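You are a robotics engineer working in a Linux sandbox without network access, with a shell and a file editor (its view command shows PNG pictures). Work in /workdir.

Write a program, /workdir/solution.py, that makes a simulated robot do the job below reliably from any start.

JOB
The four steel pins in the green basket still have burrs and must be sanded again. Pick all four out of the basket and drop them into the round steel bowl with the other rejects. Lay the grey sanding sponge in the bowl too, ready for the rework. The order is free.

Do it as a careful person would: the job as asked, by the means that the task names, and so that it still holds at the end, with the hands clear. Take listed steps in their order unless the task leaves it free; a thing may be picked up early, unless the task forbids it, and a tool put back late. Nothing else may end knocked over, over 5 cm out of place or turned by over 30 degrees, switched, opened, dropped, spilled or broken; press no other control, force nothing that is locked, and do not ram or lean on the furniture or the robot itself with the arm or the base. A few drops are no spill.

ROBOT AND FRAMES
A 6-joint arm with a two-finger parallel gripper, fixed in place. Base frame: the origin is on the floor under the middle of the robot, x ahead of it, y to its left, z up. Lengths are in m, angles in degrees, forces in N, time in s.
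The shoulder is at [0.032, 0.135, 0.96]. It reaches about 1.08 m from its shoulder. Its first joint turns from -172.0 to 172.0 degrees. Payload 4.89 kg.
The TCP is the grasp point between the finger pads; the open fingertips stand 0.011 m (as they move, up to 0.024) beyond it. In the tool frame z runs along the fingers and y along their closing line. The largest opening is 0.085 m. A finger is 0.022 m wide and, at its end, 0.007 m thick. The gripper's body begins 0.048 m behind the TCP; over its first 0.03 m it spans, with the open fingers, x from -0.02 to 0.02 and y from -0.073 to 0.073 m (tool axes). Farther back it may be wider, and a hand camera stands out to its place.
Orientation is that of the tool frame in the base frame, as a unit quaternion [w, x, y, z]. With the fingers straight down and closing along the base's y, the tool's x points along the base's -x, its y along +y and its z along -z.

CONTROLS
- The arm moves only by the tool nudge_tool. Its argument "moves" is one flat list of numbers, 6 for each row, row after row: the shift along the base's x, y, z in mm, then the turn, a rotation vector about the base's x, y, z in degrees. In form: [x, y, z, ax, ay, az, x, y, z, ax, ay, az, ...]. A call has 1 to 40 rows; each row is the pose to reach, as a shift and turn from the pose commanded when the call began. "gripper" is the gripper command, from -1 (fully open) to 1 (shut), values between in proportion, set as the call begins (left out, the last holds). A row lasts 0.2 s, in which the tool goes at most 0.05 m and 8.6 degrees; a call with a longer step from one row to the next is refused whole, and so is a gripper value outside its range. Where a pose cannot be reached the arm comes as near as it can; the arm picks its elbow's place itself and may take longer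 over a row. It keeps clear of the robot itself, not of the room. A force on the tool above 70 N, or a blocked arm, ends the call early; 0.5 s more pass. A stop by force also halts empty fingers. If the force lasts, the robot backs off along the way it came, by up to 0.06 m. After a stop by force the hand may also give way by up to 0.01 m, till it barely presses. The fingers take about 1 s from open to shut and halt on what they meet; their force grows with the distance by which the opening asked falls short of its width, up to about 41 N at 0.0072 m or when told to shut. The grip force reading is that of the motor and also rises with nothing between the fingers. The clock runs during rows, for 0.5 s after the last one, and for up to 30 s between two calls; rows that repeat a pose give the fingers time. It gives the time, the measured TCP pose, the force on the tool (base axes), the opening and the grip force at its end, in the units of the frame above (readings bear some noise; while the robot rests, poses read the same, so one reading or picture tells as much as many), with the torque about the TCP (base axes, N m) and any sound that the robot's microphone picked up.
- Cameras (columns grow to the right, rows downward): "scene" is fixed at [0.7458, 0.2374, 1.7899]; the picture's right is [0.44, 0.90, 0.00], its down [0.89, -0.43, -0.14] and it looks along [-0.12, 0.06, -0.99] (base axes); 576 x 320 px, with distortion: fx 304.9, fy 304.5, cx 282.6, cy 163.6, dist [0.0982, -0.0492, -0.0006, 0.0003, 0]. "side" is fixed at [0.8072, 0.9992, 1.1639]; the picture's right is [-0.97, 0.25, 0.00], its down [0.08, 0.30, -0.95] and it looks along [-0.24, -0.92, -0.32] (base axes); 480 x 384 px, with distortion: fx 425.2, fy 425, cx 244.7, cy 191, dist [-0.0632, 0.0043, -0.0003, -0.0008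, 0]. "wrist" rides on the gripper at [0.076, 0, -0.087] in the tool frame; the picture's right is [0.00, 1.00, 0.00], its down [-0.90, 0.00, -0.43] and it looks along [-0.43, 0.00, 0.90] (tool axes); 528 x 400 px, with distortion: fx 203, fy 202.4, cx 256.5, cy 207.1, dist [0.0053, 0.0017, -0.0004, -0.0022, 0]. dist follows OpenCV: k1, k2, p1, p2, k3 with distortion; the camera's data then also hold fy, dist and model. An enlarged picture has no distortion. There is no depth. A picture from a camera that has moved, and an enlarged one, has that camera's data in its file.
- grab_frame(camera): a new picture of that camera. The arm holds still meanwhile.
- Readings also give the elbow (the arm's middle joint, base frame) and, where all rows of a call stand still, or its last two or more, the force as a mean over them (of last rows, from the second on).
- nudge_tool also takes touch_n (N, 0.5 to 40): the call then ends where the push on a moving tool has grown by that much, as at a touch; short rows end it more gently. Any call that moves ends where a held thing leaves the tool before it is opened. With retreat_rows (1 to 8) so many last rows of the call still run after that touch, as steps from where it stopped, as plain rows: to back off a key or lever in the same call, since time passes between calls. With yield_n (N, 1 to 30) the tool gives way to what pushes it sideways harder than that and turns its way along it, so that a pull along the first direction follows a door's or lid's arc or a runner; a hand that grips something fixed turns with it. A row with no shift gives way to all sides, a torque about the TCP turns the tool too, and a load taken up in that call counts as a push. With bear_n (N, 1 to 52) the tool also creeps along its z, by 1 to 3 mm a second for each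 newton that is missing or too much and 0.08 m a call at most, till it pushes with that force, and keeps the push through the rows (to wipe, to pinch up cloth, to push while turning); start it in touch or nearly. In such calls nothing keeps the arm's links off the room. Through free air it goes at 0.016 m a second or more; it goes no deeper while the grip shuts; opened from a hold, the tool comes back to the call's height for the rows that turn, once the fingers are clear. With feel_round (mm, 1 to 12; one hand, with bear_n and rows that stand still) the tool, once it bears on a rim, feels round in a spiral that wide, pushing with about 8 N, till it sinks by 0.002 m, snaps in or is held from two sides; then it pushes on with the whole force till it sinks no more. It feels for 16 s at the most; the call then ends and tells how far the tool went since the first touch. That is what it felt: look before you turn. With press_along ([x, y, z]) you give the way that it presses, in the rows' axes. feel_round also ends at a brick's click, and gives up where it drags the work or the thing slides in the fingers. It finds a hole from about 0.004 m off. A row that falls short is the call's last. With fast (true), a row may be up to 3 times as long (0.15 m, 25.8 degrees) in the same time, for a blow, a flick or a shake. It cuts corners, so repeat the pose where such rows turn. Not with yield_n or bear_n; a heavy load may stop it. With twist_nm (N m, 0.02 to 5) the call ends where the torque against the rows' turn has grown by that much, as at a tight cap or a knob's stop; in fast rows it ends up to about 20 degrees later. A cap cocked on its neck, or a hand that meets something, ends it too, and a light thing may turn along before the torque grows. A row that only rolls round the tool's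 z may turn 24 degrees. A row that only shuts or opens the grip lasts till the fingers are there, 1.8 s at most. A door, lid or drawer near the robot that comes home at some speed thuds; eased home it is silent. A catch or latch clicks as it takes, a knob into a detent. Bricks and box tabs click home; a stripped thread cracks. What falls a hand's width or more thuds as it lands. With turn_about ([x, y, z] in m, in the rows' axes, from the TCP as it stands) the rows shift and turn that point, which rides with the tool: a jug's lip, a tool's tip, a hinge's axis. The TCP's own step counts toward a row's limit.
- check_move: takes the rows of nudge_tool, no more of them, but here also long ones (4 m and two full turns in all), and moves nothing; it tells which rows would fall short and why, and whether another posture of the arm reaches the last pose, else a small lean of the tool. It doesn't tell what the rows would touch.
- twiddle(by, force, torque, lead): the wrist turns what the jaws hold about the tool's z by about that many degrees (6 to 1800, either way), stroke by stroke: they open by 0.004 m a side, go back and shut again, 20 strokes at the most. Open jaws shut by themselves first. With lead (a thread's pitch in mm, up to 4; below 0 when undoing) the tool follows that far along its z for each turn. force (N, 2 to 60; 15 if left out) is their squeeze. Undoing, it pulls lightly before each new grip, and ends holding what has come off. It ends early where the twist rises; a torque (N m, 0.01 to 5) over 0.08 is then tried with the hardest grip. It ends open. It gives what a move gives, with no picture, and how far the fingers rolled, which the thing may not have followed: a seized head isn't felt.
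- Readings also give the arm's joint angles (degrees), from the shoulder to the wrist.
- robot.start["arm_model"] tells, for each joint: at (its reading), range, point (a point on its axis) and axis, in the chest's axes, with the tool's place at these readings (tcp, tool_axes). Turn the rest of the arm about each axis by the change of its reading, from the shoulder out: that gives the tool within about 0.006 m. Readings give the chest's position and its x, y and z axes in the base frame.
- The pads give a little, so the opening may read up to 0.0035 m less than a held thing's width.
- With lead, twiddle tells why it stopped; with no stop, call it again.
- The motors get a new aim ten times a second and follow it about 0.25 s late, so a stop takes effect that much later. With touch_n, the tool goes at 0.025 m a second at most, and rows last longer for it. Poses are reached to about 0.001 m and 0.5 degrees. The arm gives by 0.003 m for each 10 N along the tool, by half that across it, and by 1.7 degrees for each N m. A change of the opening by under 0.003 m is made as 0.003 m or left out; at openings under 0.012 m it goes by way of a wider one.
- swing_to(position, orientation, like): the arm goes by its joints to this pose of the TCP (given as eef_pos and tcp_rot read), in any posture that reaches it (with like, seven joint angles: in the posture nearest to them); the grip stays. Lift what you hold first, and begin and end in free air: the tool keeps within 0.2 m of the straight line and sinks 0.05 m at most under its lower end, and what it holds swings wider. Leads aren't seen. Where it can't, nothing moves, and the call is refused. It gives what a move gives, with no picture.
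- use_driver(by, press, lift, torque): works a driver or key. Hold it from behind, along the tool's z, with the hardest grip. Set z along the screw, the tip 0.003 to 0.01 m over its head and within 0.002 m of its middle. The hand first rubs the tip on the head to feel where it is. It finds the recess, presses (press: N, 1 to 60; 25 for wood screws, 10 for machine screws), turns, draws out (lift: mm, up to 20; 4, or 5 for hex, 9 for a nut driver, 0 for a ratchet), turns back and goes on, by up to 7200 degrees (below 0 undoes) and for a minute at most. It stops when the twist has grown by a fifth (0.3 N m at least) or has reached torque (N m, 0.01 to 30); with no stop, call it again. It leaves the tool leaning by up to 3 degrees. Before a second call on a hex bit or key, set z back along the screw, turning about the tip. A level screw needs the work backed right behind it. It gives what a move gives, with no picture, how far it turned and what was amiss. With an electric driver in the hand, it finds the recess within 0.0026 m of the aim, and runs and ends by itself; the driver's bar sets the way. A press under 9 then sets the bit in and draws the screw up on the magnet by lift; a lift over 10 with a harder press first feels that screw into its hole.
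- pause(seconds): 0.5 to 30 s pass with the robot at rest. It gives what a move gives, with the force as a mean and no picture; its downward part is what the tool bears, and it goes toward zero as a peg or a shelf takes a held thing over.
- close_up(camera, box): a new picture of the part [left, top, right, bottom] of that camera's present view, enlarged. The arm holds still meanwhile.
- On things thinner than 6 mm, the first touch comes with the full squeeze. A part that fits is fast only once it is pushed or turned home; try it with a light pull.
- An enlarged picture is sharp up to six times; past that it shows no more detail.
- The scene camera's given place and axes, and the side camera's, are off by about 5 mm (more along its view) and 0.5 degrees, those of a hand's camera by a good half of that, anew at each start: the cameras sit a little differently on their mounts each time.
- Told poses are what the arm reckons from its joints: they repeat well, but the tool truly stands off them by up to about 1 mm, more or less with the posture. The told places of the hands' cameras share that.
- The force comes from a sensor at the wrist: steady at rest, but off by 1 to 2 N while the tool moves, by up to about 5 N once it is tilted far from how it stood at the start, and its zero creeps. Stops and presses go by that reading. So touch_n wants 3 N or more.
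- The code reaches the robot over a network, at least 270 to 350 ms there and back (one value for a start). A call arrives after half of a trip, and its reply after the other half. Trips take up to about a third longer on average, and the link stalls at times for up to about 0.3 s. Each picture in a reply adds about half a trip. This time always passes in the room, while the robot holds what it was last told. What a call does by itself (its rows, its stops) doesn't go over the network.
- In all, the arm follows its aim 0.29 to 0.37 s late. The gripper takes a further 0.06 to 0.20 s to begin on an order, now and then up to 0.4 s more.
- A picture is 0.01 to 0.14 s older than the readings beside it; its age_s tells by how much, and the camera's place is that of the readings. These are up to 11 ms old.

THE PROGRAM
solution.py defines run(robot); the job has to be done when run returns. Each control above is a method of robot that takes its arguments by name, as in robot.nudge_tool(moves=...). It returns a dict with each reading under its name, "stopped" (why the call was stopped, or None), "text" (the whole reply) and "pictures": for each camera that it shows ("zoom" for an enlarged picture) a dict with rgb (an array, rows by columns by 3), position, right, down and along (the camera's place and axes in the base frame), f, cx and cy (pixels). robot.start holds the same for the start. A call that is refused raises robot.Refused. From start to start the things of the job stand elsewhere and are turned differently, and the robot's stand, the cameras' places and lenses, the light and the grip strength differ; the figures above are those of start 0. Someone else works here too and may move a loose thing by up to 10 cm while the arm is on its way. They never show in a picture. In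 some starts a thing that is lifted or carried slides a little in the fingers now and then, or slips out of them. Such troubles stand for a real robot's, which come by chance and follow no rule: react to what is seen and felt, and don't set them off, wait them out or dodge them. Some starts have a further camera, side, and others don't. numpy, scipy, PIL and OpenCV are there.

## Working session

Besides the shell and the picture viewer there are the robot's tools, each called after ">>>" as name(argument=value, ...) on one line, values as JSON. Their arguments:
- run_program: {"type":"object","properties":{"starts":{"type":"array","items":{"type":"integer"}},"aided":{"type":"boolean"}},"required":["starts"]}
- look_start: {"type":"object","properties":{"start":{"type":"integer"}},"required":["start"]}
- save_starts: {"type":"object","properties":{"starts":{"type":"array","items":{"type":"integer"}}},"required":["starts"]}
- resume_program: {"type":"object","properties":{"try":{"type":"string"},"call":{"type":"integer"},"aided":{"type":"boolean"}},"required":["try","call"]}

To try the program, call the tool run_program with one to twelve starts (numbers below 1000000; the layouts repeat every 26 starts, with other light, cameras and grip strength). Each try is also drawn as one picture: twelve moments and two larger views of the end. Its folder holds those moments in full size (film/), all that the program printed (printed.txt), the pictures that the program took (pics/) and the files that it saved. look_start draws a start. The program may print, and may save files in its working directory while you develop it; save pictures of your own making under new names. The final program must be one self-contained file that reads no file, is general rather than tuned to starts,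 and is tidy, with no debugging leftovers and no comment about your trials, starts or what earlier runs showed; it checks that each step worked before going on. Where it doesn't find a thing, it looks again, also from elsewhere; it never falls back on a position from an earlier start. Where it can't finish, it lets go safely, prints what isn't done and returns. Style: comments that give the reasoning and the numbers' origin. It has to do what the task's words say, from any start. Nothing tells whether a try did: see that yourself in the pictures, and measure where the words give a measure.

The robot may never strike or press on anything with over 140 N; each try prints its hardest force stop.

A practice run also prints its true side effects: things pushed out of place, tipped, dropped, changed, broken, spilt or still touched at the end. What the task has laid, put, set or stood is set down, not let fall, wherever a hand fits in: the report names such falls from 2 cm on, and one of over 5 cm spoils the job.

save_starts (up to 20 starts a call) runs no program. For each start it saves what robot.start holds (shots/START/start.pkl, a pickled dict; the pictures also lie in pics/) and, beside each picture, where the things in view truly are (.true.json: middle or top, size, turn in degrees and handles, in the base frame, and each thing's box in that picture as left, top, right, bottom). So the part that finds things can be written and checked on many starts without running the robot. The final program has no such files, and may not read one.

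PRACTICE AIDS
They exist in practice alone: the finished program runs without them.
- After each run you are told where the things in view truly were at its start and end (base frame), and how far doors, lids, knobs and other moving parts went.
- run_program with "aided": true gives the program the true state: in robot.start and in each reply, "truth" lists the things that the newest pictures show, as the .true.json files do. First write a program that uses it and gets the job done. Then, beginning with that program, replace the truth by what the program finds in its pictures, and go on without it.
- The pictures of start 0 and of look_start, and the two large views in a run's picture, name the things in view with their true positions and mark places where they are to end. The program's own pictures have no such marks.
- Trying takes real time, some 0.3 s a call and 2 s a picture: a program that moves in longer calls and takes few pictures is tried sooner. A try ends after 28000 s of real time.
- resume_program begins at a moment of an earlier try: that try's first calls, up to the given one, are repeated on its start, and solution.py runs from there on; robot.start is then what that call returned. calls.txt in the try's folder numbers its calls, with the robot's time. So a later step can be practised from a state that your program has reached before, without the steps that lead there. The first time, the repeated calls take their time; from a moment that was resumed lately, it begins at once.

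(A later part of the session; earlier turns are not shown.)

```bash
cd /workdir && cat dev/build.sh && wc -l dev/parts/*.py && cat dev/parts/a_view.py
```

```text
#!/bin/bash
cd /workdir; cat dev/parts/a_view.py dev/parts/b_job.py > dev/sol.py; cp dev/sol.py solution.py
for f in "$@"; do cat dev/parts/$f.py >> solution.py; done; python3 -m py_compile solution.py; rm -rf __pycache__
  467 dev/parts/a_view.py
  796 dev/parts/b_job.py
   51 dev/parts/z_log.py
   85 dev/parts/zz_inj.py
 1399 total
"""Move the four pins from the green basket, and then the sanding sponge, into the steel bowl.

The scene camera gives rough places and the hand's camera exact ones. Every thing is looked
at again just before the hand goes down to it, as someone may have moved it. The pins go
first, so that the sponge lies on them and covers none that would have to be checked.
Lengths are in m, angles in degrees, forces in N, all in the base frame unless noted.
"""
import contextlib
import itertools
from collections import namedtuple

import cv2
import numpy as np
from scipy import ndimage, optimize
from scipy.spatial.transform import Rotation

# --------------------------------------------------------------------------------------
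# The things' own measures
# --------------------------------------------------------------------------------------
# Seen from above, each is a rectangle with round corners: half length, half width, corner
# radius, and the height of that outline over the thing's foot.
Shape = namedtuple("Shape", "name half_length half_width corner height")
BASKET = Shape("basket", 0.176, 0.114, 0.055, 0.070)
BOWL = Shape("bowl", 0.078, 0.078, 0.078, 0.055)
SPONGE = Shape("sponge", 0.049, 0.034, 0.002, 0.025)
# Sections through their walls: (distance inside the outline, height over the foot).
WALLS = {BASKET: [(0, 0.066), (0.004, 0.073), (0.011, 0.073), (0.015, 0.066), (0.033, 0.010),
                  (0.040, 0.004)],
         BOWL: [(0, 0.055), (0.008, 0.058), (0.011, 0.040), (0.018, 0.022), (0.030, 0.008),
                (0.042, 0.002)]}
FLOOR = 0.003               # thickness of the basket's floor, and of the bowl's
RAIL_HEIGHT = 0.034         # the red rails on the bench
PIN_COUNT = 4
PIN_LENGTH = 0.032
PIN_SHANK = 0.0065          # diameter
PIN_AXIS = 0.0045           # height of a lying pin's middle; its 11 mm head props it up
USUAL_BENCH = 0.78          # a workbench's height; only scales the first search

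UPRIGHT = (0.0, 0.0)        # a lean is a level rotation vector, applied after the yaw

# A thing as found: xy and z of its outline's middle, yaw of its long side, the share of the
# outline that the picture bears out, and its lean.
Thing = namedtuple("Thing", "shape xy yaw z support lean", defaults=(0.0, UPRIGHT))
# A lying pin: its middle, its direction, the z of what it lies on, and how clearly it shows.
Pin = namedtuple("Pin", "xy yaw floor score")


# --------------------------------------------------------------------------------------
# Geometry
# --------------------------------------------------------------------------------------
def heading(yaw):
    return np.array([np.cos(np.radians(yaw)), np.sin(np.radians(yaw))])


def bearing(vector):
    return np.degrees(np.arctan2(vector[1], vector[0]))


def level_frame(yaw):
    """Rows: the level direction `yaw` and the one to its left."""
    return np.array([heading(yaw), heading(yaw + 90)])


def nearest_turn(yaw, to, period=180):
    """The angle nearest `to` that differs from `yaw` by whole periods."""
    return to + (yaw - to + period / 2) % period - period / 2


def apart(a, b):
    return float(np.linalg.norm(np.asarray(a)[:2] - np.asarray(b)[:2]))


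def at_height(xy, z):
    xy = np.asarray(xy, float)
    return np.concatenate([xy, np.broadcast_to(z, xy.shape[:-1])[..., None]], -1)


def ramp(value, zero, one):
    return np.clip((value - zero) / (one - zero), 0, 1)


def lean_toward(yaw, angle):
    """The lean that swings straight down by `angle` toward `yaw`."""
    return tuple(angle * heading(yaw - 90))


def turned(yaw, lean):
    return Rotation.from_rotvec([*lean, 0], degrees=True) * Rotation.from_euler("z", yaw, degrees=True)


def yaw_and_lean(turn):
    down = turn.apply([0, 0, -1])
    lean = lean_toward(bearing(down), np.degrees(np.arccos(np.clip(-down[2], -1, 1))))
    return bearing((turned(0, lean).inv() * turn).apply([1, 0, 0])), lean


def on_top(thing, local):
    """Base frame points from points along and across a thing, in the plane of its outline."""
    return at_height(thing.xy, thing.z) + local @ turned(thing.yaw, thing.lean).as_matrix().T[:2]


def outside_by(thing, xy):
    """Signed distance of points from a level thing's outline, below 0 inside."""
    s = thing.shape
    q = np.abs((xy - thing.xy) @ level_frame(thing.yaw).T)
    q = q - [s.half_length - s.corner, s.half_width - s.corner]
    return np.linalg.norm(np.maximum(q, 0), axis=-1) + np.minimum(q.max(-1), 0) - s.corner


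def outline(s, count=120):
    """Points on a shape's outline and the outward normals there, along and across it."""
    half = np.array([s.half_length, s.half_width])
    corners = half * [(1, 1), (-1, 1), (-1, -1), (1, -1), (1, 1)]
    run_up = np.cumsum([0, half[0], half[1], half[0], half[1]])
    along = (np.arange(count) + 0.5) / count * run_up[-1]
    box = np.stack([np.interp(along, run_up, corners[:, k]) for k in (0, 1)], -1)
    core = np.clip(box, s.corner - half, half - s.corner)
    normals = (box - core) / np.linalg.norm(box - core, axis=1, keepdims=True)
    return core + s.corner * normals, normals


# --------------------------------------------------------------------------------------
# Pictures
# --------------------------------------------------------------------------------------
def colour_ratio(rgb):
    """(G - R) / (G + R); the 10 keeps the grain of dark parts from counting as colour."""
    return (rgb[..., 1] - rgb[..., 0]) / (rgb[..., 1] + rgb[..., 0] + 10)


def colour_cast(pic):
    """What the colour ratio reads on grey, of which a whole picture holds plenty."""
    rgb = cv2.GaussianBlur(np.asarray(pic["rgb"], np.float32), (0, 0), 1.5)
    ratio = colour_ratio(rgb)[(rgb[..., 1] > 50) & (rgb[..., 1] < 240)]
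    cast = -0.02
    for window in (0.08, 0.05, 0.05):
        grey = ratio[np.abs(ratio - cast) < window]
        cast = float(np.median(grey)) if grey.size else cast
    return cast


RED = -0.12     # colour ratio under which a pixel belongs to a rail


class View:
    """A picture with its camera. `blind` marks the pixels that the hand hides."""

    def __init__(self, pic, cast, shift=(0, 0, 0)):
        self.pic, self.cast = pic, cast
        self.pos = np.array(pic["position"], float) + shift
        self.axes = np.array([pic["right"], pic["down"], pic["along"]], float)
        self.rgb = cv2.GaussianBlur(np.asarray(pic["rgb"], np.float32), (0, 0), 0.7)
        self.blind = np.zeros(self.rgb.shape[:2], np.uint8)
        # About 0 on steel and sponge, over 0.1 on bench and basket.
        self.green = colour_ratio(self.rgb) - cast
        self.green[self.rgb[..., 2] > 1.1 * self.rgb[..., 1] + 10] = 0     # blue isn't green
        self.light = np.log(self.rgb.mean(-1) + 10)

    def project(self, points):
        p = self.pic
        q = (np.asarray(points, float) - self.pos) @ self.axes.T
        depth = np.maximum(q[..., 2], 1e-3)
        x, y = q[..., 0] / depth, q[..., 1] / depth
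        if p.get("dist") is not None:
            k1, k2, p1, p2, k3 = p["dist"]
            rr = np.minimum(x * x + y * y, 2.0)     # farther out the polynomial folds back
            k = 1 + rr * (k1 + rr * (k2 + rr * k3))
            x, y = (x * k + 2 * p1 * x * y + p2 * (rr + 2 * x * x),
                    y * k + 2 * p2 * x * y + p1 * (rr + 2 * y * y))
        return np.stack([p["cx"] + p["f"] * x, p["cy"] + p.get("fy", p["f"]) * y], -1)

    def pixel_size(self, point):
        return max((np.asarray(point) - self.pos) @ self.axes[2], 0.05) / self.pic["f"]

    def sample(self, image, points):
        """An image's values at a 2-D array of points, and which of them are in sight."""
        uv = np.clip(self.project(points), -1e4, 1e4).astype(np.float32)
        seen = cv2.remap(255 - self.blind, uv, None, cv2.INTER_LINEAR) > 250
        return cv2.remap(np.asarray(image, np.float32), uv, None, cv2.INTER_LINEAR), seen

    def along_ray(self, xy, z, to_z):
        """Where something that shows at xy, taken to be at height z, is if it is at `to_z`."""
        return self.pos[:2] + (xy - self.pos[:2]) * (self.pos[2] - to_z) / (self.pos[2] - z)

    def hide(self, corners):
        hull = cv2.convexHull(np.clip(self.project(corners), -2e4, 2e4).astype(np.int32))
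        cv2.fillConvexPoly(self.blind, hull, 255)


def grid(centre, half, cell):
    """Level points round `centre`: x grows with the column, y with the row."""
    steps = np.arange(-round(half / cell), round(half / cell) + 1) * cell
    return np.dstack(np.meshgrid(steps, steps)) + np.asarray(centre)[:2]


def mean_under(kernel, image, seen, least=0.5):
    """The mean of the seen cells under a kernel; NaN where under `least` of it is seen."""
    kernel = (kernel / kernel.sum()).astype(np.float32)
    weight, total = (cv2.filter2D(layer.astype(np.float32), -1, kernel,
                                  borderType=cv2.BORDER_CONSTANT)
                     for layer in (seen, image * seen))
    return np.where(weight >= least, total / np.maximum(weight, 1e-6), np.nan)


# --------------------------------------------------------------------------------------
# Finding basket, bowl and sponge
# --------------------------------------------------------------------------------------
# Part of the bowl's rim may show against the grey floor and so have no clear edge. That floor
# is as plain as the sponge, and a corner of it between bench and bowl has up to three edges.
LEAST_SUPPORT = {BASKET: 0.5, BOWL: 0.5, SPONGE: 0.8}


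def likeness(view, shape):
    """An image from 0 to about 1: how much each pixel looks like a part of that thing."""
    grey = ramp(np.abs(view.green), 0.10, 0.04)
    if shape is BOWL:
        return grey
    if shape is BASKET:
        # The bench is green too, but has a third of the pale basket's red.
        return ramp(view.green, 0.04, 0.10) * view.rgb[..., 0] / 150
    # The sponge is plain mid grey, unlike heaps of pins, white slips and black phones.
    rough = cv2.morphologyEx(view.light, cv2.MORPH_GRADIENT, np.ones((3, 3)))
    level = view.rgb.mean(-1)
    return grey * ramp(rough, 0.16, 0.06) * ramp(level, 40, 60) * ramp(level, 215, 185)


def contrast(thing, xy, mean):
    """How much more a thing's inside looks like it than a band round it does. `mean` averages
    the likeness under a mask over the points xy. The blurred outline itself is left out."""
    d = outside_by(thing, xy) / thing.shape.half_width
    margin = 0.2 if thing.shape is SPONGE else 0.03
    inside = (d < -margin) * (0.3 + (d > -0.2 - margin))
    return mean(inside) - mean((d > 0.03) & (d < 0.2 + margin))


def rough_places(view, shape, centre, half, z, count=5):
    """The few places within `half` of `centre` where the thing's contrast is highest."""
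    cell = shape.half_width / 12
    xy = grid(centre, half + shape.half_length, cell)
    like, seen = view.sample(likeness(view, shape), at_height(xy, z))
    near = grid((0, 0), np.hypot(shape.half_length, shape.half_width) + 5 * cell, cell)
    yaws = [0] if shape is BOWL else np.arange(0, 180, 7.5)
    scores = np.nan_to_num([contrast(Thing(shape, np.zeros(2), yaw, z), near,
                                     lambda mask: mean_under(mask, like, seen, 0.35))
                            for yaw in yaws], nan=-1)
    best = np.where(np.linalg.norm(xy - centre, axis=-1) <= half, scores.max(0), -1)
    places = []
    while len(places) < count and best.max() > 0.15:
        row, col = np.unravel_index(best.argmax(), best.shape)
        yaw = yaws[scores[:, row, col].argmax()]
        places.append((best[row, col], Thing(shape, xy[row, col], yaw, z)))
        best[np.linalg.norm(xy - xy[row, col], axis=-1) < shape.half_width / 2] = -1
    return places


def edge_offsets(view, thing, reach, pixel):
    """For each outline point: how far out the picture's edge lies, whether there is a clear
    edge, and whether the point is in sight."""
    points, normals = outline(thing.shape)
    out = np.arange(-reach - 2 * pixel, reach + 2.1 * pixel, pixel / 2)
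    rgb, seen = view.sample(view.rgb, on_top(thing, points[:, None] + out[:, None] * normals[:, None]))
    seen = seen.all(1)
    level = rgb.mean(-1)

    def rise(values):
        # Relative to the brightness there, and about the height of a step a few pixels wide.
        slope = ndimage.gaussian_filter1d(values, 2, axis=1, order=1)
        return 7 * slope / (level.mean(1, keepdims=True) + 10)

    # Differences, unlike ratios, put a blurred edge where it is.
    colour = np.abs(rgb[..., 1] - rgb[..., 0] - view.cast * (rgb[..., 1] + rgb[..., 0]))
    if thing.shape is BASKET:
        step = rise(-rgb[..., 1])
    elif thing.shape is BOWL:
        # Brightness has edges all over the shiny rim; only its outer one turns green.
        step = rise(colour)
    else:
        # In the bowl the sponge differs from its ground by brightness alone.
        step = np.maximum(rise(colour), 0) + np.abs(rise(level)) / 2
    step, out = step[:, 3:-3], out[3:-3]
    peak = step.argmax(1)
    weights = np.maximum(step - 0.7 * step.max(1, keepdims=True), 0)
    weights *= np.abs(np.arange(len(out)) - peak[:, None]) <= 3
    offsets = weights @ out / np.maximum(weights.sum(1), 1e-9)
    if thing.shape is not BASKET:
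        offsets -= pixel / 2        # pale things bleed about that far into the dark bench
    return offsets, seen & (step.max(1) > 0.07), seen


def fit_outline(view, thing, free_height=True):
    """Draw a roughly placed, level outline onto the picture's edges. As its true size is known,
    the size at which it shows gives its height."""
    pixel = view.pixel_size(at_height(thing.xy, thing.z))
    close = max(0.001, 0.8 * pixel, thing.shape.half_width / 60)
    points, normals = outline(thing.shape)
    # How shift, turn (radians) and growth each move a point along its normal.
    moves = np.column_stack([normals, points[:, 0] * normals[:, 1] - points[:, 1] * normals[:, 0],
                             (points * normals).sum(1) * free_height])
    for reach in np.maximum(thing.shape.half_width * np.array([0.2, 0.12, 0.06, 0.04]), 2 * close):
        offsets, clear, seen = edge_offsets(view, thing, reach, pixel)
        change = np.zeros(4)
        for spread in np.geomspace(reach, close / 2, 8):
            weights = clear / (1 + ((offsets - moves @ change) / spread) ** 2) ** 2
            normal = moves.T * weights @ moves + np.diag([1e-2, 1e-2, 1e-4, 1e-4])
            change = np.linalg.solve(normal, moves.T * weights @ offsets)
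        on_outline = clear & (np.abs(offsets - moves @ change) < close)
        place = view.pos + (on_top(thing, change[:2]) - view.pos) / np.exp(change[3])
        thing = Thing(thing.shape, place[:2], thing.yaw + np.degrees(change[2]), place[2],
                      on_outline.sum() / max(seen.sum(), len(seen) / 2))
    return thing


def plain_share(view, thing):
    """The share of a thing's inside that looks as it should."""
    local = outline(thing.shape)[0] * np.sqrt(np.linspace(0, 0.7, 20))[:, None, None]
    like, seen = view.sample(likeness(view, thing.shape), on_top(thing, local))
    return float((like[seen] > 0.3).mean()) if seen.any() else 0.0


def find(view, shape, centre, half, z):
    """The thing of that shape within `half` of `centre`, its outline about at height z; or None."""
    found = []
    for score, place in rough_places(view, shape, np.asarray(centre), half, z):
        thing = fit_outline(view, place)
        if (thing.support > LEAST_SUPPORT[shape] and plain_share(view, thing) > 0.75
                and abs(thing.z - z) < 0.12 * (view.pos[2] - z)):
            found.append((score * thing.support, thing))
    return max(found, key=lambda f: f[0])[1] if found else None


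# --------------------------------------------------------------------------------------
# Finding the sponge after a fall, any way up
# --------------------------------------------------------------------------------------
def blueness(view):
    return ndimage.median_filter(np.log((view.rgb[..., 2] + 5) / (view.rgb[..., 1] + 5)), 7)


def sponge_patch(view, blue, near):
    """The pixels of the largest patch like the sponge within 0.15 of a point. `blue` is its own
    blueness; the floor and the bowl's wall are as plain and grey, but have at least 0.05 less.
    Glare on the bench keeps a trace of green."""
    pixels = np.dstack(np.meshgrid(*map(np.arange, view.blind.shape[::-1])))
    close = np.linalg.norm(pixels - view.project(near), axis=-1) * view.pixel_size(near) < 0.15
    mask = (close & (view.blind == 0) & (likeness(view, SPONGE) > 0.3)
            & (blueness(view) > blue - 0.03) & (view.green < 0.04))
    mask = ndimage.binary_opening(ndimage.binary_closing(mask, iterations=3), iterations=6)
    labels = ndimage.label(mask)[0]
    return pixels[mask & (labels == np.bincount(labels[mask], minlength=1).argmax())]


def find_fallen_sponge(views, blue, near):
    """The block whose silhouettes reach as far in all directions as the sponge's patches do, as
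    a Thing whose outline is its uppermost face; or None. `near` is a point on the bench."""
    half = np.array([SPONGE.half_length, SPONGE.half_width, SPONGE.height / 2])
    corners = half * list(itertools.product((-1, 1), repeat=3))
    ways = heading(np.arange(0, 360, 10))
    patches = [(view, sponge_patch(view, blue, near)) for view in views]
    # The blurred border, 3.5 pixels wide, isn't plain and so is missing from a patch.
    extents = [(view, (patch @ ways).max(0) + 3.5) for view, patch in patches if len(patch)]
    if len(extents) < 2:
        return None

    def block(place):
        points = place[:3] + Rotation.from_rotvec(place[3:]).apply(corners)
        return points + (0, 0, max(near[2] - points[:, 2].min(), 0))    # never inside the bench

    def misses(place):
        return np.concatenate([((view.project(block(place)) @ ways).max(0) - extent)
                               * view.pixel_size(near) for view, extent in extents])

    def settle(angles):
        place = [*(near + (0, 0, 0.04)), *Rotation.from_euler("xyz", angles, True).as_rotvec()]
        for loss in ("soft_l1", "cauchy"):      # the second all but ignores stray parts of a patch
            fit = optimize.least_squares(misses, place, loss=loss, f_scale=0.002,
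                                         x_scale=[0.05] * 3 + [1] * 3)
            place = fit.x
        return fit

    tilts = (0, 0), (60, 0), (-60, 0), (0, 90)      # flat, on edge either way, and on end
    fit = min((settle([*tilt, yaw]) for tilt in tilts for yaw in range(0, 180, 30)),
              key=lambda f: f.cost)
    support = np.mean(np.abs(fit.fun) < 0.004)
    if support < 0.6:
        return None
    axes = Rotation.from_rotvec(fit.x[3:]).as_matrix().T
    top = np.abs(axes[:, 2]).argmax()
    long, short = np.delete(range(3), top)
    up = axes[top] * np.sign(axes[top, 2])
    face_axes = np.column_stack([axes[long], np.cross(up, axes[long]), up])
    yaw, lean = yaw_and_lean(Rotation.from_matrix(face_axes))
    face = SPONGE._replace(half_length=half[long], half_width=half[short], height=2 * half[top])
    middle = block(fit.x).mean(0) + half[top] * up
    return Thing(face, middle[:2], yaw, middle[2], support, lean)


# --------------------------------------------------------------------------------------
# Finding pins
# --------------------------------------------------------------------------------------
PIN_CELL = 0.0006


def steel_map(view, xy, z):
    """How far each cell's colour has gone from its green ground (0) to steel (1)."""
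    points = at_height(xy, z)
    green, seen = view.sample(view.green, points)
    green = cv2.GaussianBlur(green, (0, 0), 0.0005 / PIN_CELL)
    # A median over 35 mm passes over pins and follows the lamps' glare.
    coded = np.where(seen, ramp(green, -0.1, 0.7) * 255, 128).astype(np.uint8)
    ground = cv2.medianBlur(coded, int(0.035 / PIN_CELL) | 1) / 255 * 0.8 - 0.1
    ground = np.clip(ground, 0.08, 0.25)
    # Glare that nears the camera's limit of 255 has no colour either; a pin's is too thin for that.
    glare = cv2.GaussianBlur(view.sample(view.rgb[..., 1], points)[0], (0, 0), 0.0015 / PIN_CELL)
    return ramp(green / ground, 0.85, 0.35) * ramp(green, -0.14, -0.07) * ramp(glare, 243, 225), seen


def pin_coordinates(xy, centre, yaw):
    return np.moveaxis(np.abs((xy - centre) @ level_frame(yaw).T), -1, 0)


def find_pins(view, centre, half, floor, allowed=None):
    """Pins lying on a floor of that height near `centre`. `allowed` maps points to a mask."""
    xy = grid(centre, half + PIN_LENGTH, PIN_CELL)
    steel, seen = steel_map(view, xy, floor + PIN_AXIS)
    if allowed is not None:
        seen &= allowed(xy)
    # The search runs on every second cell, the fine fit on all.
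    coarse, coarse_seen, coarse_xy = steel[::2, ::2], seen[::2, ::2], xy[::2, ::2]
    near = grid((0, 0), 0.024, 2 * PIN_CELL)
    yaws = np.arange(0, 180, 7.5)
    scores = []
    for yaw in yaws:
        along, across = pin_coordinates(near, 0, yaw)
        # A pin's sides mirror the green, so only a 4 mm core shows as steel.
        core = (along < 0.0145) & (across < 0.002)
        around = (along < 0.022) & (across < 0.009) & ((along > 0.018) | (across > 0.005))
        scores.append(mean_under(core, coarse, coarse_seen, 0.8)
                      - mean_under(around, coarse, coarse_seen, 0.4))
    scores = np.nan_to_num(np.array(scores), nan=-1)
    best = scores.max(0)
    pins = []
    free = np.ones(steel.shape, bool)
    while best.max() > 0.3 and len(pins) < 200:
        row, col = np.unravel_index(best.argmax(), best.shape)
        score, best[row, col] = best[row, col], -1
        window = np.s_[max(2 * row - 50, 0):2 * row + 51, max(2 * col - 50, 0):2 * col + 51]
        pin = Pin(coarse_xy[row, col], yaws[scores[:, row, col].argmax()], floor, float(score))
        pin, own = centre_pin(pin, xy[window], steel[window] * seen[window])
        along, across = pin_coordinates(xy[window], pin.xy, pin.yaw)
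        body = (along < 0.017) & (across < 0.004)
        # A bar that runs mostly over pins already found is a ghost of those.
        if free[window][own].mean() > 0.7 and apart(pin.xy, centre) < half:
            pins.append(pin)
            free[window][body] = False
        best[row, col] = -1
        best[window[0].start // 2:row + 26, window[1].start // 2:col + 26][body[::2, ::2]] = -1
    return pins


def centre_pin(pin, xy, steel):
    """Refine a pin by the moments of the steel along it; also returns the cells used."""
    for _ in range(4):
        along, across = pin_coordinates(xy, pin.xy, pin.yaw)
        own = (along < 0.0175) & (across < 0.0035)
        weights = steel[own] + 1e-6
        spread = np.cov(xy[own].T, aweights=weights)
        pin = pin._replace(xy=np.average(xy[own], 0, weights),
                           yaw=bearing(np.linalg.eigh(spread)[1][:, 1]))
    return pin, own
```

```bash
cd /workdir && sed -n 1,480p dev/parts/b_job.py
```

```text
# --------------------------------------------------------------------------------------
# The hand and how it may take hold
# --------------------------------------------------------------------------------------
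WIDEST = 0.085
CAMERA = np.array([0.076, 0.0, -0.087])     # in the tool frame
FINGERS_DOWN = Rotation.from_quat([0, 1, 0, 0])
AMPLE = 0.003               # a gap that covers the errors of sight and of the arm

# The TCP's place; the yaw toward which the hand's camera looks (the fingers close across
# it); and the hand's lean.
Pose = namedtuple("Pose", "xyz yaw lean")
# `cost` is how much gap we would give up to avoid that grasp; `width` is the span gripped.
Grasp = namedtuple("Grasp", "cost pose opening width")


def attitude(pose):
    return turned(pose.yaw, pose.lean) * FINGERS_DOWN


def advanced(pose, by):
    """The pose that far on along the fingers."""
    return pose._replace(xyz=pose.xyz + attitude(pose).apply([0, 0, by]))


def backed_to(pose, z):
    """The pose on the fingers' line that has the TCP at height z."""
    return advanced(pose, (z - pose.xyz[2]) / attitude(pose).apply([0, 0, 1])[2])


def between(a, b, share):
    return Pose(*(np.add(p, share * np.subtract(q, p)) for p, q in zip(a, b)))


def tip_reach(opening):
    """The fingertips swing out from 0.011 beyond the TCP when open to 0.024 when shut."""
    return 0.024 - 0.013 * (opening / WIDEST) ** 2


def hand_profile(opening):
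    """Rows: distance back from the fingertips, half size along the tool's x and along its y.
    In order: pads, their holders, knuckles, links, and the body with its camera."""
    half = opening / 2
    links = max(0.067, half + 0.032)
    return np.array([(0, 0.011, half + 0.007), (0.005, 0.011, half + 0.007),
                     (0.007, 0.011, half + 0.0135), (0.038, 0.012, half + 0.0135),
                     (0.047, 0.015, half + 0.031), (0.094, 0.020, links), (0.100, 0.100, links)])


def gap(grasp, obstacles):
    """About the least distance from the open hand to the points; below 0 if they collide.
    The hand only widens toward the wrist, so this also holds on its way in."""
    q = attitude(grasp.pose).inv().apply(obstacles - grasp.pose.xyz)
    back = tip_reach(grasp.opening) - q[:, 2]
    at, x, y = hand_profile(grasp.opening).T
    return np.max([np.abs(q[:, 0]) - np.interp(back, at, x),
                   np.abs(q[:, 1]) - np.interp(back, at, y), -back], axis=0).min(initial=1.0)


def hand_yaws(yaw, place):
    """(cost, yaw) for the two ways round. The wrist's range is centred on the line from the
    robot to the place, and ends 175 degrees off it."""
    middle = bearing(place)
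    near = nearest_turn(yaw, middle)
    far = nearest_turn(near + 180, middle, 360)
    return [(0.0, near)] + [(0.0005, far)] * int(abs(far - middle) < 150)


def pads_on_floor(yaw, lean, opening, height):
    """The TCP's offset from a spot on the floor when the open fingers' lowest corner is on the
    floor and the part of the pads at that height over it is centred on the spot."""
    turn = attitude(Pose(None, yaw, lean))
    tip, outer = tip_reach(opening), opening / 2 + 0.007
    lowest = turn.apply(list(itertools.product((-0.011, 0.011), (-outer, outer), [tip])))[:, 2].min()
    pad = turn.apply(list(itertools.product(np.linspace(-0.011, 0.011, 23), [0],
                                            tip - np.linspace(0, 0.012, 13))))
    miss = np.abs(pad[:, 2] - lowest - height)
    return -np.append(pad[miss < miss.min() + 0.002, :2].mean(0), lowest)


def pin_grasps(pin):
    """Ways to take a pin. Across the shank with the hand upright is surest. Beside a wall the
    hand must lean away, or take the pin by its ends, whose round tip easily escapes. It leans
    about the closing line, which keeps both fingertips on the floor; the small outward lean
    just adds reach."""
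    ways = ((0.0, 0, PIN_SHANK, (0.019, 0.014), PIN_AXIS, (0, 15, -15, 30, -30, 45, -45)),
            (0.004, 90, PIN_LENGTH, (0.044, 0.039), 0.001, (0, 15, -15)))
    slides = (0, 0.002, -0.002, 0.004, -0.004, 0.008, -0.008)
    for way_cost, turn, width, openings, height, angles in ways:
        for (yaw_cost, yaw), opening in itertools.product(hand_yaws(pin.yaw + turn, pin.xy), openings):
            leans = [(abs(angle) * 7e-5, lean_toward(yaw, angle)) for angle in angles]
            if width == PIN_SHANK:
                leans.append((0.003, lean_toward(bearing(pin.xy), 7)))
            play = (opening - width) / 2 - 0.003
            for lean_cost, lean in leans:
                xyz = at_height(pin.xy, pin.floor) + pads_on_floor(yaw, lean, opening, height)
                # Leaning pads meet the pin with a corner only, which must not miss its ends.
                for shift in itertools.product((0,) if turn and any(lean) else slides, (0, play, -play)):
                    cost = (way_cost + yaw_cost + lean_cost + 0.15 * (openings[0] - opening)
                            + 0.25 * np.abs(shift).sum())
                    pose = Pose(xyz + at_height(shift @ level_frame(yaw), 0), yaw, lean)
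                    yield Grasp(cost, pose, opening, width)


def sponge_grasps(sponge):
    """Ways to take the sponge by the short way across its uppermost face. With the TCP 2 mm over
    that face the pads end clear of whatever it will be laid on. The hand leans with a leaning
    sponge, but by 30 degrees at most, so that the wrist stays over the clutter."""
    width = 2 * sponge.shape.half_width
    own_lean = np.array(sponge.lean) * 30 / max(np.hypot(*sponge.lean), 30)
    for (yaw_cost, yaw), share, outward, play, along, across, up in itertools.product(
            hand_yaws(sponge.yaw, sponge.xy), (1, 0.5), (0, 6, 12), (0.017, 0.010),
            (0, 0.015, -0.015, 0.03, -0.03), (0, 0.003, -0.003), (0, 0.005)):
        cost = (yaw_cost + 0.005 * (1 - share) + 2e-4 * outward
                + 0.1 * (0.017 - play + abs(along)) + 0.3 * (abs(across) + up))
        lean = tuple(share * own_lean + lean_toward(bearing(sponge.xy), outward))
        pose = advanced(Pose(on_top(sponge, np.array([along, across])), yaw, lean), -0.002 - up)
        yield Grasp(cost, pose, width + play, width)


def best_grasp(grasps, obstacles, in_reach=lambda pose: True):
    """(merit, grasp) with the best balance of gap and cost; grasp is None if none is in reach."""
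    merit, best, reach = -np.inf, None, {}
    for grasp in sorted(grasps, key=lambda g: g.cost):
        if AMPLE - grasp.cost <= merit:
            break
        value = min(gap(grasp, obstacles), AMPLE) - grasp.cost
        if value > merit:
            key = grasp.pose.yaw, grasp.pose.lean
            if key not in reach:
                reach[key] = in_reach(grasp.pose)
            if reach[key]:
                merit, best = value, grasp
    return merit, best


def wall_points(thing):
    """Points about 3 mm apart on the wall of the basket or the bowl."""
    points, normals = outline(thing.shape, 360)
    corners = np.array(WALLS[thing.shape])
    section = np.concatenate([np.linspace(a, b, int(apart(a, b) / 0.003) + 2)
                              for a, b in itertools.pairwise(corners)])
    return np.concatenate([on_top(thing, points - inset * normals) + (0, 0, height - thing.shape.height)
                           for inset, height in section])


def rail_points(view, centre, bench):
    """Points on top of the red rails. Only right over a rail do both the place of its top and
    that of its foot show red."""
    xy = grid(centre, 0.12, 0.003)
    red = [view.sample(view.green, at_height(xy, bench + up))[0] < RED for up in (0.005, RAIL_HEIGHT)]
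    return at_height(xy[ndimage.binary_opening(red[0] & red[1], np.ones((3, 3)))], bench + RAIL_HEIGHT)


def pin_points(pins):
    """Points on the backs of lying pins; which end has the head isn't known."""
    shank = itertools.product(np.linspace(-0.016, 0.016, 9), (-0.003, 0.003))
    heads = itertools.product((-0.015, 0.015), (-0.005, 0.005))
    local = np.array([*shank, *heads])
    return np.concatenate([np.zeros((0, 3))] + [
        at_height(pin.xy + local @ level_frame(pin.yaw), pin.floor + 0.008) for pin in pins])


# --------------------------------------------------------------------------------------
# The arm and its cameras
# --------------------------------------------------------------------------------------
class Setback(Exception):
    """A step didn't work; its text says how."""


class Slip(Setback):
    """What was held has left the fingers."""


class OutOfReach(Setback):
    """The arm is too short for a place."""


class Arm:
    def __init__(self, robot):
        self.robot = robot
        self.reading = robot.start
        self.casts = {name: colour_cast(pic) for name, pic in robot.start["pictures"].items()}
        self.camera_shift = np.zeros(3)     # true less told place of the hand's camera, tool frame
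        self.load = []                      # corners of a bulky thing that is held, tool frame

    @property
    def pose(self):
        xyz = np.array(self.reading["eef_pos"], float)
        turn = Rotation.from_quat(np.roll(self.reading["tcp_rot"], -1))
        yaw, lean = yaw_and_lean(turn * FINGERS_DOWN.inv())
        return Pose(xyz, nearest_turn(yaw, bearing(xyz), 360), lean)

    @property
    def opening(self):
        return self.reading["opening"]

    def rows_to(self, goal, step):
        """Rows along the straight way, at most `step` and 8 degrees long, that start and end
        gently. The last is repeated, so the arm is at rest for a picture."""
        here = self.pose
        turn = abs(goal.yaw - here.yaw) + apart(goal.lean, here.lean)
        full = max(np.linalg.norm(goal.xyz - here.xyz) / step, turn / 8)
        count = int(np.ceil(full)) + 2
        pace = np.minimum(np.minimum(np.arange(count) + 1, count - np.arange(count)), 3)
        rows, last = [], np.zeros(3)
        for share in np.cumsum(pace) / pace.sum():
            pose = between(here, goal, share)
            vector = (attitude(pose) * attitude(here).inv()).as_rotvec(degrees=True)
            if np.linalg.norm(vector - last) > 180:     # past half a turn: keep the sense
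                vector *= 1 - 360 / np.linalg.norm(vector)
            last = vector
            rows.append([*(1000 * (pose.xyz - here.xyz)), *vector])
        return np.array(rows + rows[-1:])

    def in_reach(self, *goals):
        for goal in goals:
            rows = self.rows_to(goal, 0.05)[::-4][::-1]
            if "fall short" in self.robot.check_move(moves=rows.ravel().tolist())["text"]:
                return False
        return True

    def move(self, goal, step=0.04, **options):
        """Go straight to a pose. Returns whether something stopped the arm on the way."""
        rows = self.rows_to(goal, step)
        if len(rows) > 40:
            return (self.move(between(self.pose, goal, 0.5), step, **options)
                    or self.move(goal, step, **options))
        self.reading = self.robot.nudge_tool(moves=rows.ravel().tolist(), **options)
        if "left the tool" in (self.reading["stopped"] or ""):
            raise Slip("it slipped out of the fingers")
        return bool(self.reading["stopped"])

    def go(self, goal, step=0.04, within=0.004):
        """A move through free air, checked to have arrived."""
        for _ in range(2):
            if self.move(goal, step):
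                raise Setback("the arm was stopped on its way")
            if np.linalg.norm(self.pose.xyz - goal.xyz) < within:
                return
        raise Setback("the arm fell short of its goal")

    def feel(self, goal, slow=0.02):
        """Go to a pose, stopping at a touch; returns whether there was one. The last stretch is
        made at 10 mm/s with the least force that the sensor's noise allows."""
        distance = np.linalg.norm(goal.xyz - self.pose.xyz)
        if distance > slow and self.move(between(goal, self.pose, slow / distance), 0.005, touch_n=5):
            return True
        return slow > 0 and self.move(goal, 0.002, touch_n=3)

    def grip(self, opening):
        command = float(np.clip(1 - 2 * opening / WIDEST, -1, 1))
        self.reading = self.robot.nudge_tool(moves=[0.0] * 6, gripper=command)
        self.load = []

    def pause(self, seconds):
        self.reading = self.robot.pause(seconds=seconds)

    def hand_view(self, pic):
        """A picture of the hand's camera, its mount corrected, hand and load blanked out."""
        pose = self.pose
        turn = attitude(pose)
        view = View(pic, self.casts["wrist"], turn.apply(self.camera_shift))
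        margin = 0.003 if self.camera_shift.any() else 0.008
        rings = [[(i * (x + margin), j * (y + margin), tip_reach(self.opening) + 0.002 - back)
                  for i in (-1, 1) for j in (-1, 1)] for back, x, y in hand_profile(self.opening)[:-1]]
        for corners in [a + b for a, b in itertools.pairwise(rings)] + [self.load]:
            if len(corners):
                view.hide(pose.xyz + turn.apply(corners))
        return view

    def picture(self, camera="wrist"):
        pic = self.robot.grab_frame(camera=camera)["pictures"][camera]
        return self.hand_view(pic) if camera == "wrist" else View(pic, self.casts[camera])

    def close_up(self, whole, points):
        """The part of the hand's present picture `whole` that holds the points, enlarged."""
        uv = whole.project(points)
        size = np.array(whole.rgb.shape[1::-1])
        low = np.clip(uv.min(0), 0, size - 40)
        box = np.round([*low, *np.clip(uv.max(0), low + 40, size)]).astype(int)
        return self.hand_view(self.robot.close_up(camera="wrist", box=box.tolist())["pictures"]["zoom"])


# --------------------------------------------------------------------------------------
# The job
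# --------------------------------------------------------------------------------------
TRAVEL = 0.118      # TCP over the bench: fingertips and pin pass 2 cm over the basket's rim
NEAR = 0.205        # camera over the thing for a close look: the TCP is then at travel height
FAR = 0.36          # the same for an overview; the fingertips stay over the 0.22 m tall bags
STRAY = 0.16        # search radius round a thing's last place: 0.1 for being moved, and a margin
WORKSPACE = (0.5, 0.15), 0.8    # middle and radius of a circle round all in reach ahead
SLIM = 0.019        # opening at which the fingers hide least and are ready for a pin
SQUEEZE = 0.76      # share of its width left to the sponge: about 5 N, from which it springs back


def circle(centre, radius, z):
    return at_height(centre + radius * heading(np.arange(0, 360, 30)).T, z)


class Job:
    def __init__(self, robot):
        self.arm = Arm(robot)
        self.bench = USUAL_BENCH
        self.bench_felt = False
        self.things = {}            # the latest sight of each shape
        self.taken_at = None        # the grasp by which something is held
        self.watch = []             # the bench as it was before any pin was lifted
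        self.bowl_before = None     # the bowl's inside before the pin now on its way
        self.pins_in = 0
        self.pins_fell_in = 0
        self.sponge_blue = None     # its colour and place, noted before it is first taken
        self.sponge_place = None
        self.sponge_in = False

    # ---- moving ----

    def rise(self):
        """Back out along the fingers, up to travel height."""
        here = self.arm.pose
        if here.xyz[2] < self.bench + TRAVEL - 0.008:
            self.arm.go(backed_to(here, self.bench + TRAVEL), 0.025, within=0.02)

    def travel(self, goal):
        self.rise()
        self.arm.go(goal, 0.03 if self.taken_at else 0.045)

    def can_grasp_at(self, pose):
        """Whether the arm has length to spare for a grasp: at full stretch it only creeps."""
        return self.arm.in_reach(pose, backed_to(pose, self.bench + TRAVEL + 0.03))

    def hover(self, target, height, yaw=None):
        """Bring the camera `height` over a point. It sees from 20 degrees behind the vertical
        to the fingertips, 30 ahead, so the point is put 5 degrees ahead. Where the arm is too
        short for that, hand and camera swing about the point toward the robot."""
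        outward = bearing(target)
        yaw = outward if yaw is None else nearest_turn(yaw, outward)
        offset = at_height((CAMERA[0] - height * np.tan(np.radians(5))) * heading(yaw),
                           height + CAMERA[2])
        for angle in range(0, 41, 8):
            lean = lean_toward(outward, angle)
            xyz = target + turned(0, lean).apply(offset)
            xyz[2] = max(xyz[2], self.bench + TRAVEL)
            if self.arm.in_reach(Pose(xyz, yaw, lean)):
                return self.travel(Pose(xyz, yaw, lean))
        raise OutOfReach("a place is out of the arm's reach")

    # ---- finding ----

    def standing(self, shape, xy):
        return at_height(xy, self.bench + shape.height)

    def sight(self, shape, xy, yaw=None):
        """Look from straight above at a thing thought to be near xy, following it if it is
        elsewhere. Returns the enlarged view, or None if it isn't there."""
        height = 0.29 if shape is BASKET else NEAR      # so the basket's 0.23 m width fits in
        target = self.standing(shape, xy)
        for _ in range(3):
            self.hover(target, height, yaw)
            whole = self.arm.picture()
            thing = find(whole, shape, target[:2], STRAY, target[2])
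            if thing is None:
                return None
            target, off = at_height(thing.xy, thing.z), apart(thing.xy, target)
            if shape is BASKET:
                # The picture is wide, not deep, so the basket should lie across it.
                askew = abs(nearest_turn(thing.yaw + 90 - self.arm.pose.yaw, 0))
                yaw, off = thing.yaw + 90, off + 0.002 * askew
            if off < 0.03:
                break
        points, normals = outline(shape)
        view = self.arm.close_up(whole, on_top(thing, points + 0.012 * normals))
        finer = fit_outline(view, thing)
        self.things[shape] = finer if finer.support > 0.5 else thing
        return view

    def still_there(self, shape, within):
        """Whether what the hand's camera now sees of a thing's outline is in its last place."""
        last = self.things[shape]
        seen = fit_outline(self.arm.picture(), last, free_height=False)
        return seen.support > 0.4 and apart(seen.xy, last.xy) < within

    def leads(self, shape):
        """Rough sightings to follow up: from above the last place, in the fixed cameras with the
        arm drawn back, and then from above places all over the reach."""
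        z = self.bench + shape.height
        if shape in self.things:
            yield self.things[shape]
            self.hover(self.standing(shape, self.things[shape].xy), FAR)
            yield find(self.arm.picture(), shape, self.things[shape].xy, 0.35, z)
        for side in (40, -10):
            self.travel(Pose(at_height(0.42 * heading(side), self.bench + FAR), side, UPRIGHT))
            for camera in sorted(set(self.arm.casts) - {"wrist"}):
                yield find(self.arm.picture(camera), shape, *WORKSPACE, z)
        for radius, side in [(0.65, -20), (0.65, 25), (0.65, 70), (0.9, 50), (0.9, 20), (0.9, -10)]:
            self.hover(self.standing(shape, radius * heading(side)), FAR)
            yield find(self.arm.picture(), shape, radius * heading(side), 0.35, z)

    def locate(self, shape):
        """Find a thing exactly; returns the enlarged view of it."""
        for lead in self.leads(shape):
            with contextlib.suppress(OutOfReach):
                view = lead and self.sight(shape, lead.xy, lead.yaw + 90 if shape is BASKET else None)
                if view:
                    return view
        raise Setback(f"the {shape.name} wasn't found")

    def first_look(self):
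        pic = self.arm.robot.start["pictures"]["scene"]
        view = View(pic, self.arm.casts["scene"])
        for shape in (BASKET, BOWL, SPONGE):
            thing = find(view, shape, *WORKSPACE, self.bench + shape.height)
            if thing:
                self.things[shape] = thing
        if BASKET in self.things:       # the largest outline tells its distance best
            self.bench = self.things[BASKET].z - BASKET.height

    def calibrate(self):
        """The hand's camera sits some mm off its told place, as much as a pin is wide. That
        error turns with the hand and the bowl doesn't, so three looks at the bowl give it."""
        for _ in range(3):
            self.locate(BOWL)
            self.bench = self.things[BOWL].z - BOWL.height
            terms, seen = [], []
            for turn in (0, -75, 75):
                bowl = self.things[BOWL]
                if self.sight(BOWL, bowl.xy, bearing(bowl.xy) + turn):
                    terms.append(np.hstack([np.eye(2), -attitude(self.arm.pose).as_matrix()[:2, :2]]))
                    seen.append(self.things[BOWL].xy)
            if len(seen) == 3:
                terms, seen = np.concatenate(terms), np.concatenate(seen)
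                solved = np.linalg.lstsq(terms, seen, rcond=None)[0]
                if np.abs(terms @ solved - seen).max() < 0.0025:    # else it was moved meanwhile
                    self.arm.camera_shift[:2] += solved[2:]
                    self.things[BOWL] = self.things[BOWL]._replace(xy=solved[:2])
                    self.bench = self.things[BOWL].z - BOWL.height
                    return
        print("the hand's camera couldn't be calibrated; going on with its told place")

    def learn_height(self, error):
        """Heights so far came from the camera, whose own height no look can check. A touch
        has shown them to be `error` too low."""
        self.bench += error
        self.arm.camera_shift[2] -= error
        self.things = {shape: t._replace(z=t.z + error) for shape, t in self.things.items()}
        for view in [v for _, _, v in self.watch] + [self.bowl_before[0]]:
            view.pos[2] += error
        self.bench_felt = True

    def obstacles(self, view, near, floor):
        points = np.concatenate([wall_points(self.things[BASKET]), wall_points(self.things[BOWL]),
                                 rail_points(view, near, self.bench)])
        return points[(np.linalg.norm(points[:, :2] - near, axis=1) < 0.16) & (points[:, 2] > floor)]

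    # ---- pins ----

    def pins_in_basket(self):
        view = self.locate(BASKET)
        basket = self.things[BASKET]
        # On the walls the holes let the rails and other things show through.
        pins = find_pins(view, basket.xy, 0.17, self.bench + FLOOR,
                         lambda xy: outside_by(basket, xy) < -0.02)
        return [pin for pin in pins if pin.score > 0.4]

    def bench_views(self):
        """Enlarged views of the bench round the way from basket to bowl, where a pin that slips
        would land: (middle, pose, view) each. The several places see under the rims."""
        bowl, basket = self.things[BOWL], self.things[BASKET]
        frame = level_frame(bearing(basket.xy - bowl.xy))
        for along in (0.24, 0.12, -0.02):
            self.hover(at_height(bowl.xy + along * frame[0], self.bench), FAR)
            whole = self.arm.picture()
            for tile in itertools.product((0.0, 0.19), (-0.095, 0.095)):
                middle = bowl.xy + tile @ frame
                yield middle, self.arm.pose, self.arm.close_up(whole, circle(middle, 0.12, self.bench))

    def stray_pins(self):
        """The clearest pin outside basket and bowl that wasn't there at first. Rough pins lie
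        about too and look the same, so each view is taken again from its pose and compared."""
```

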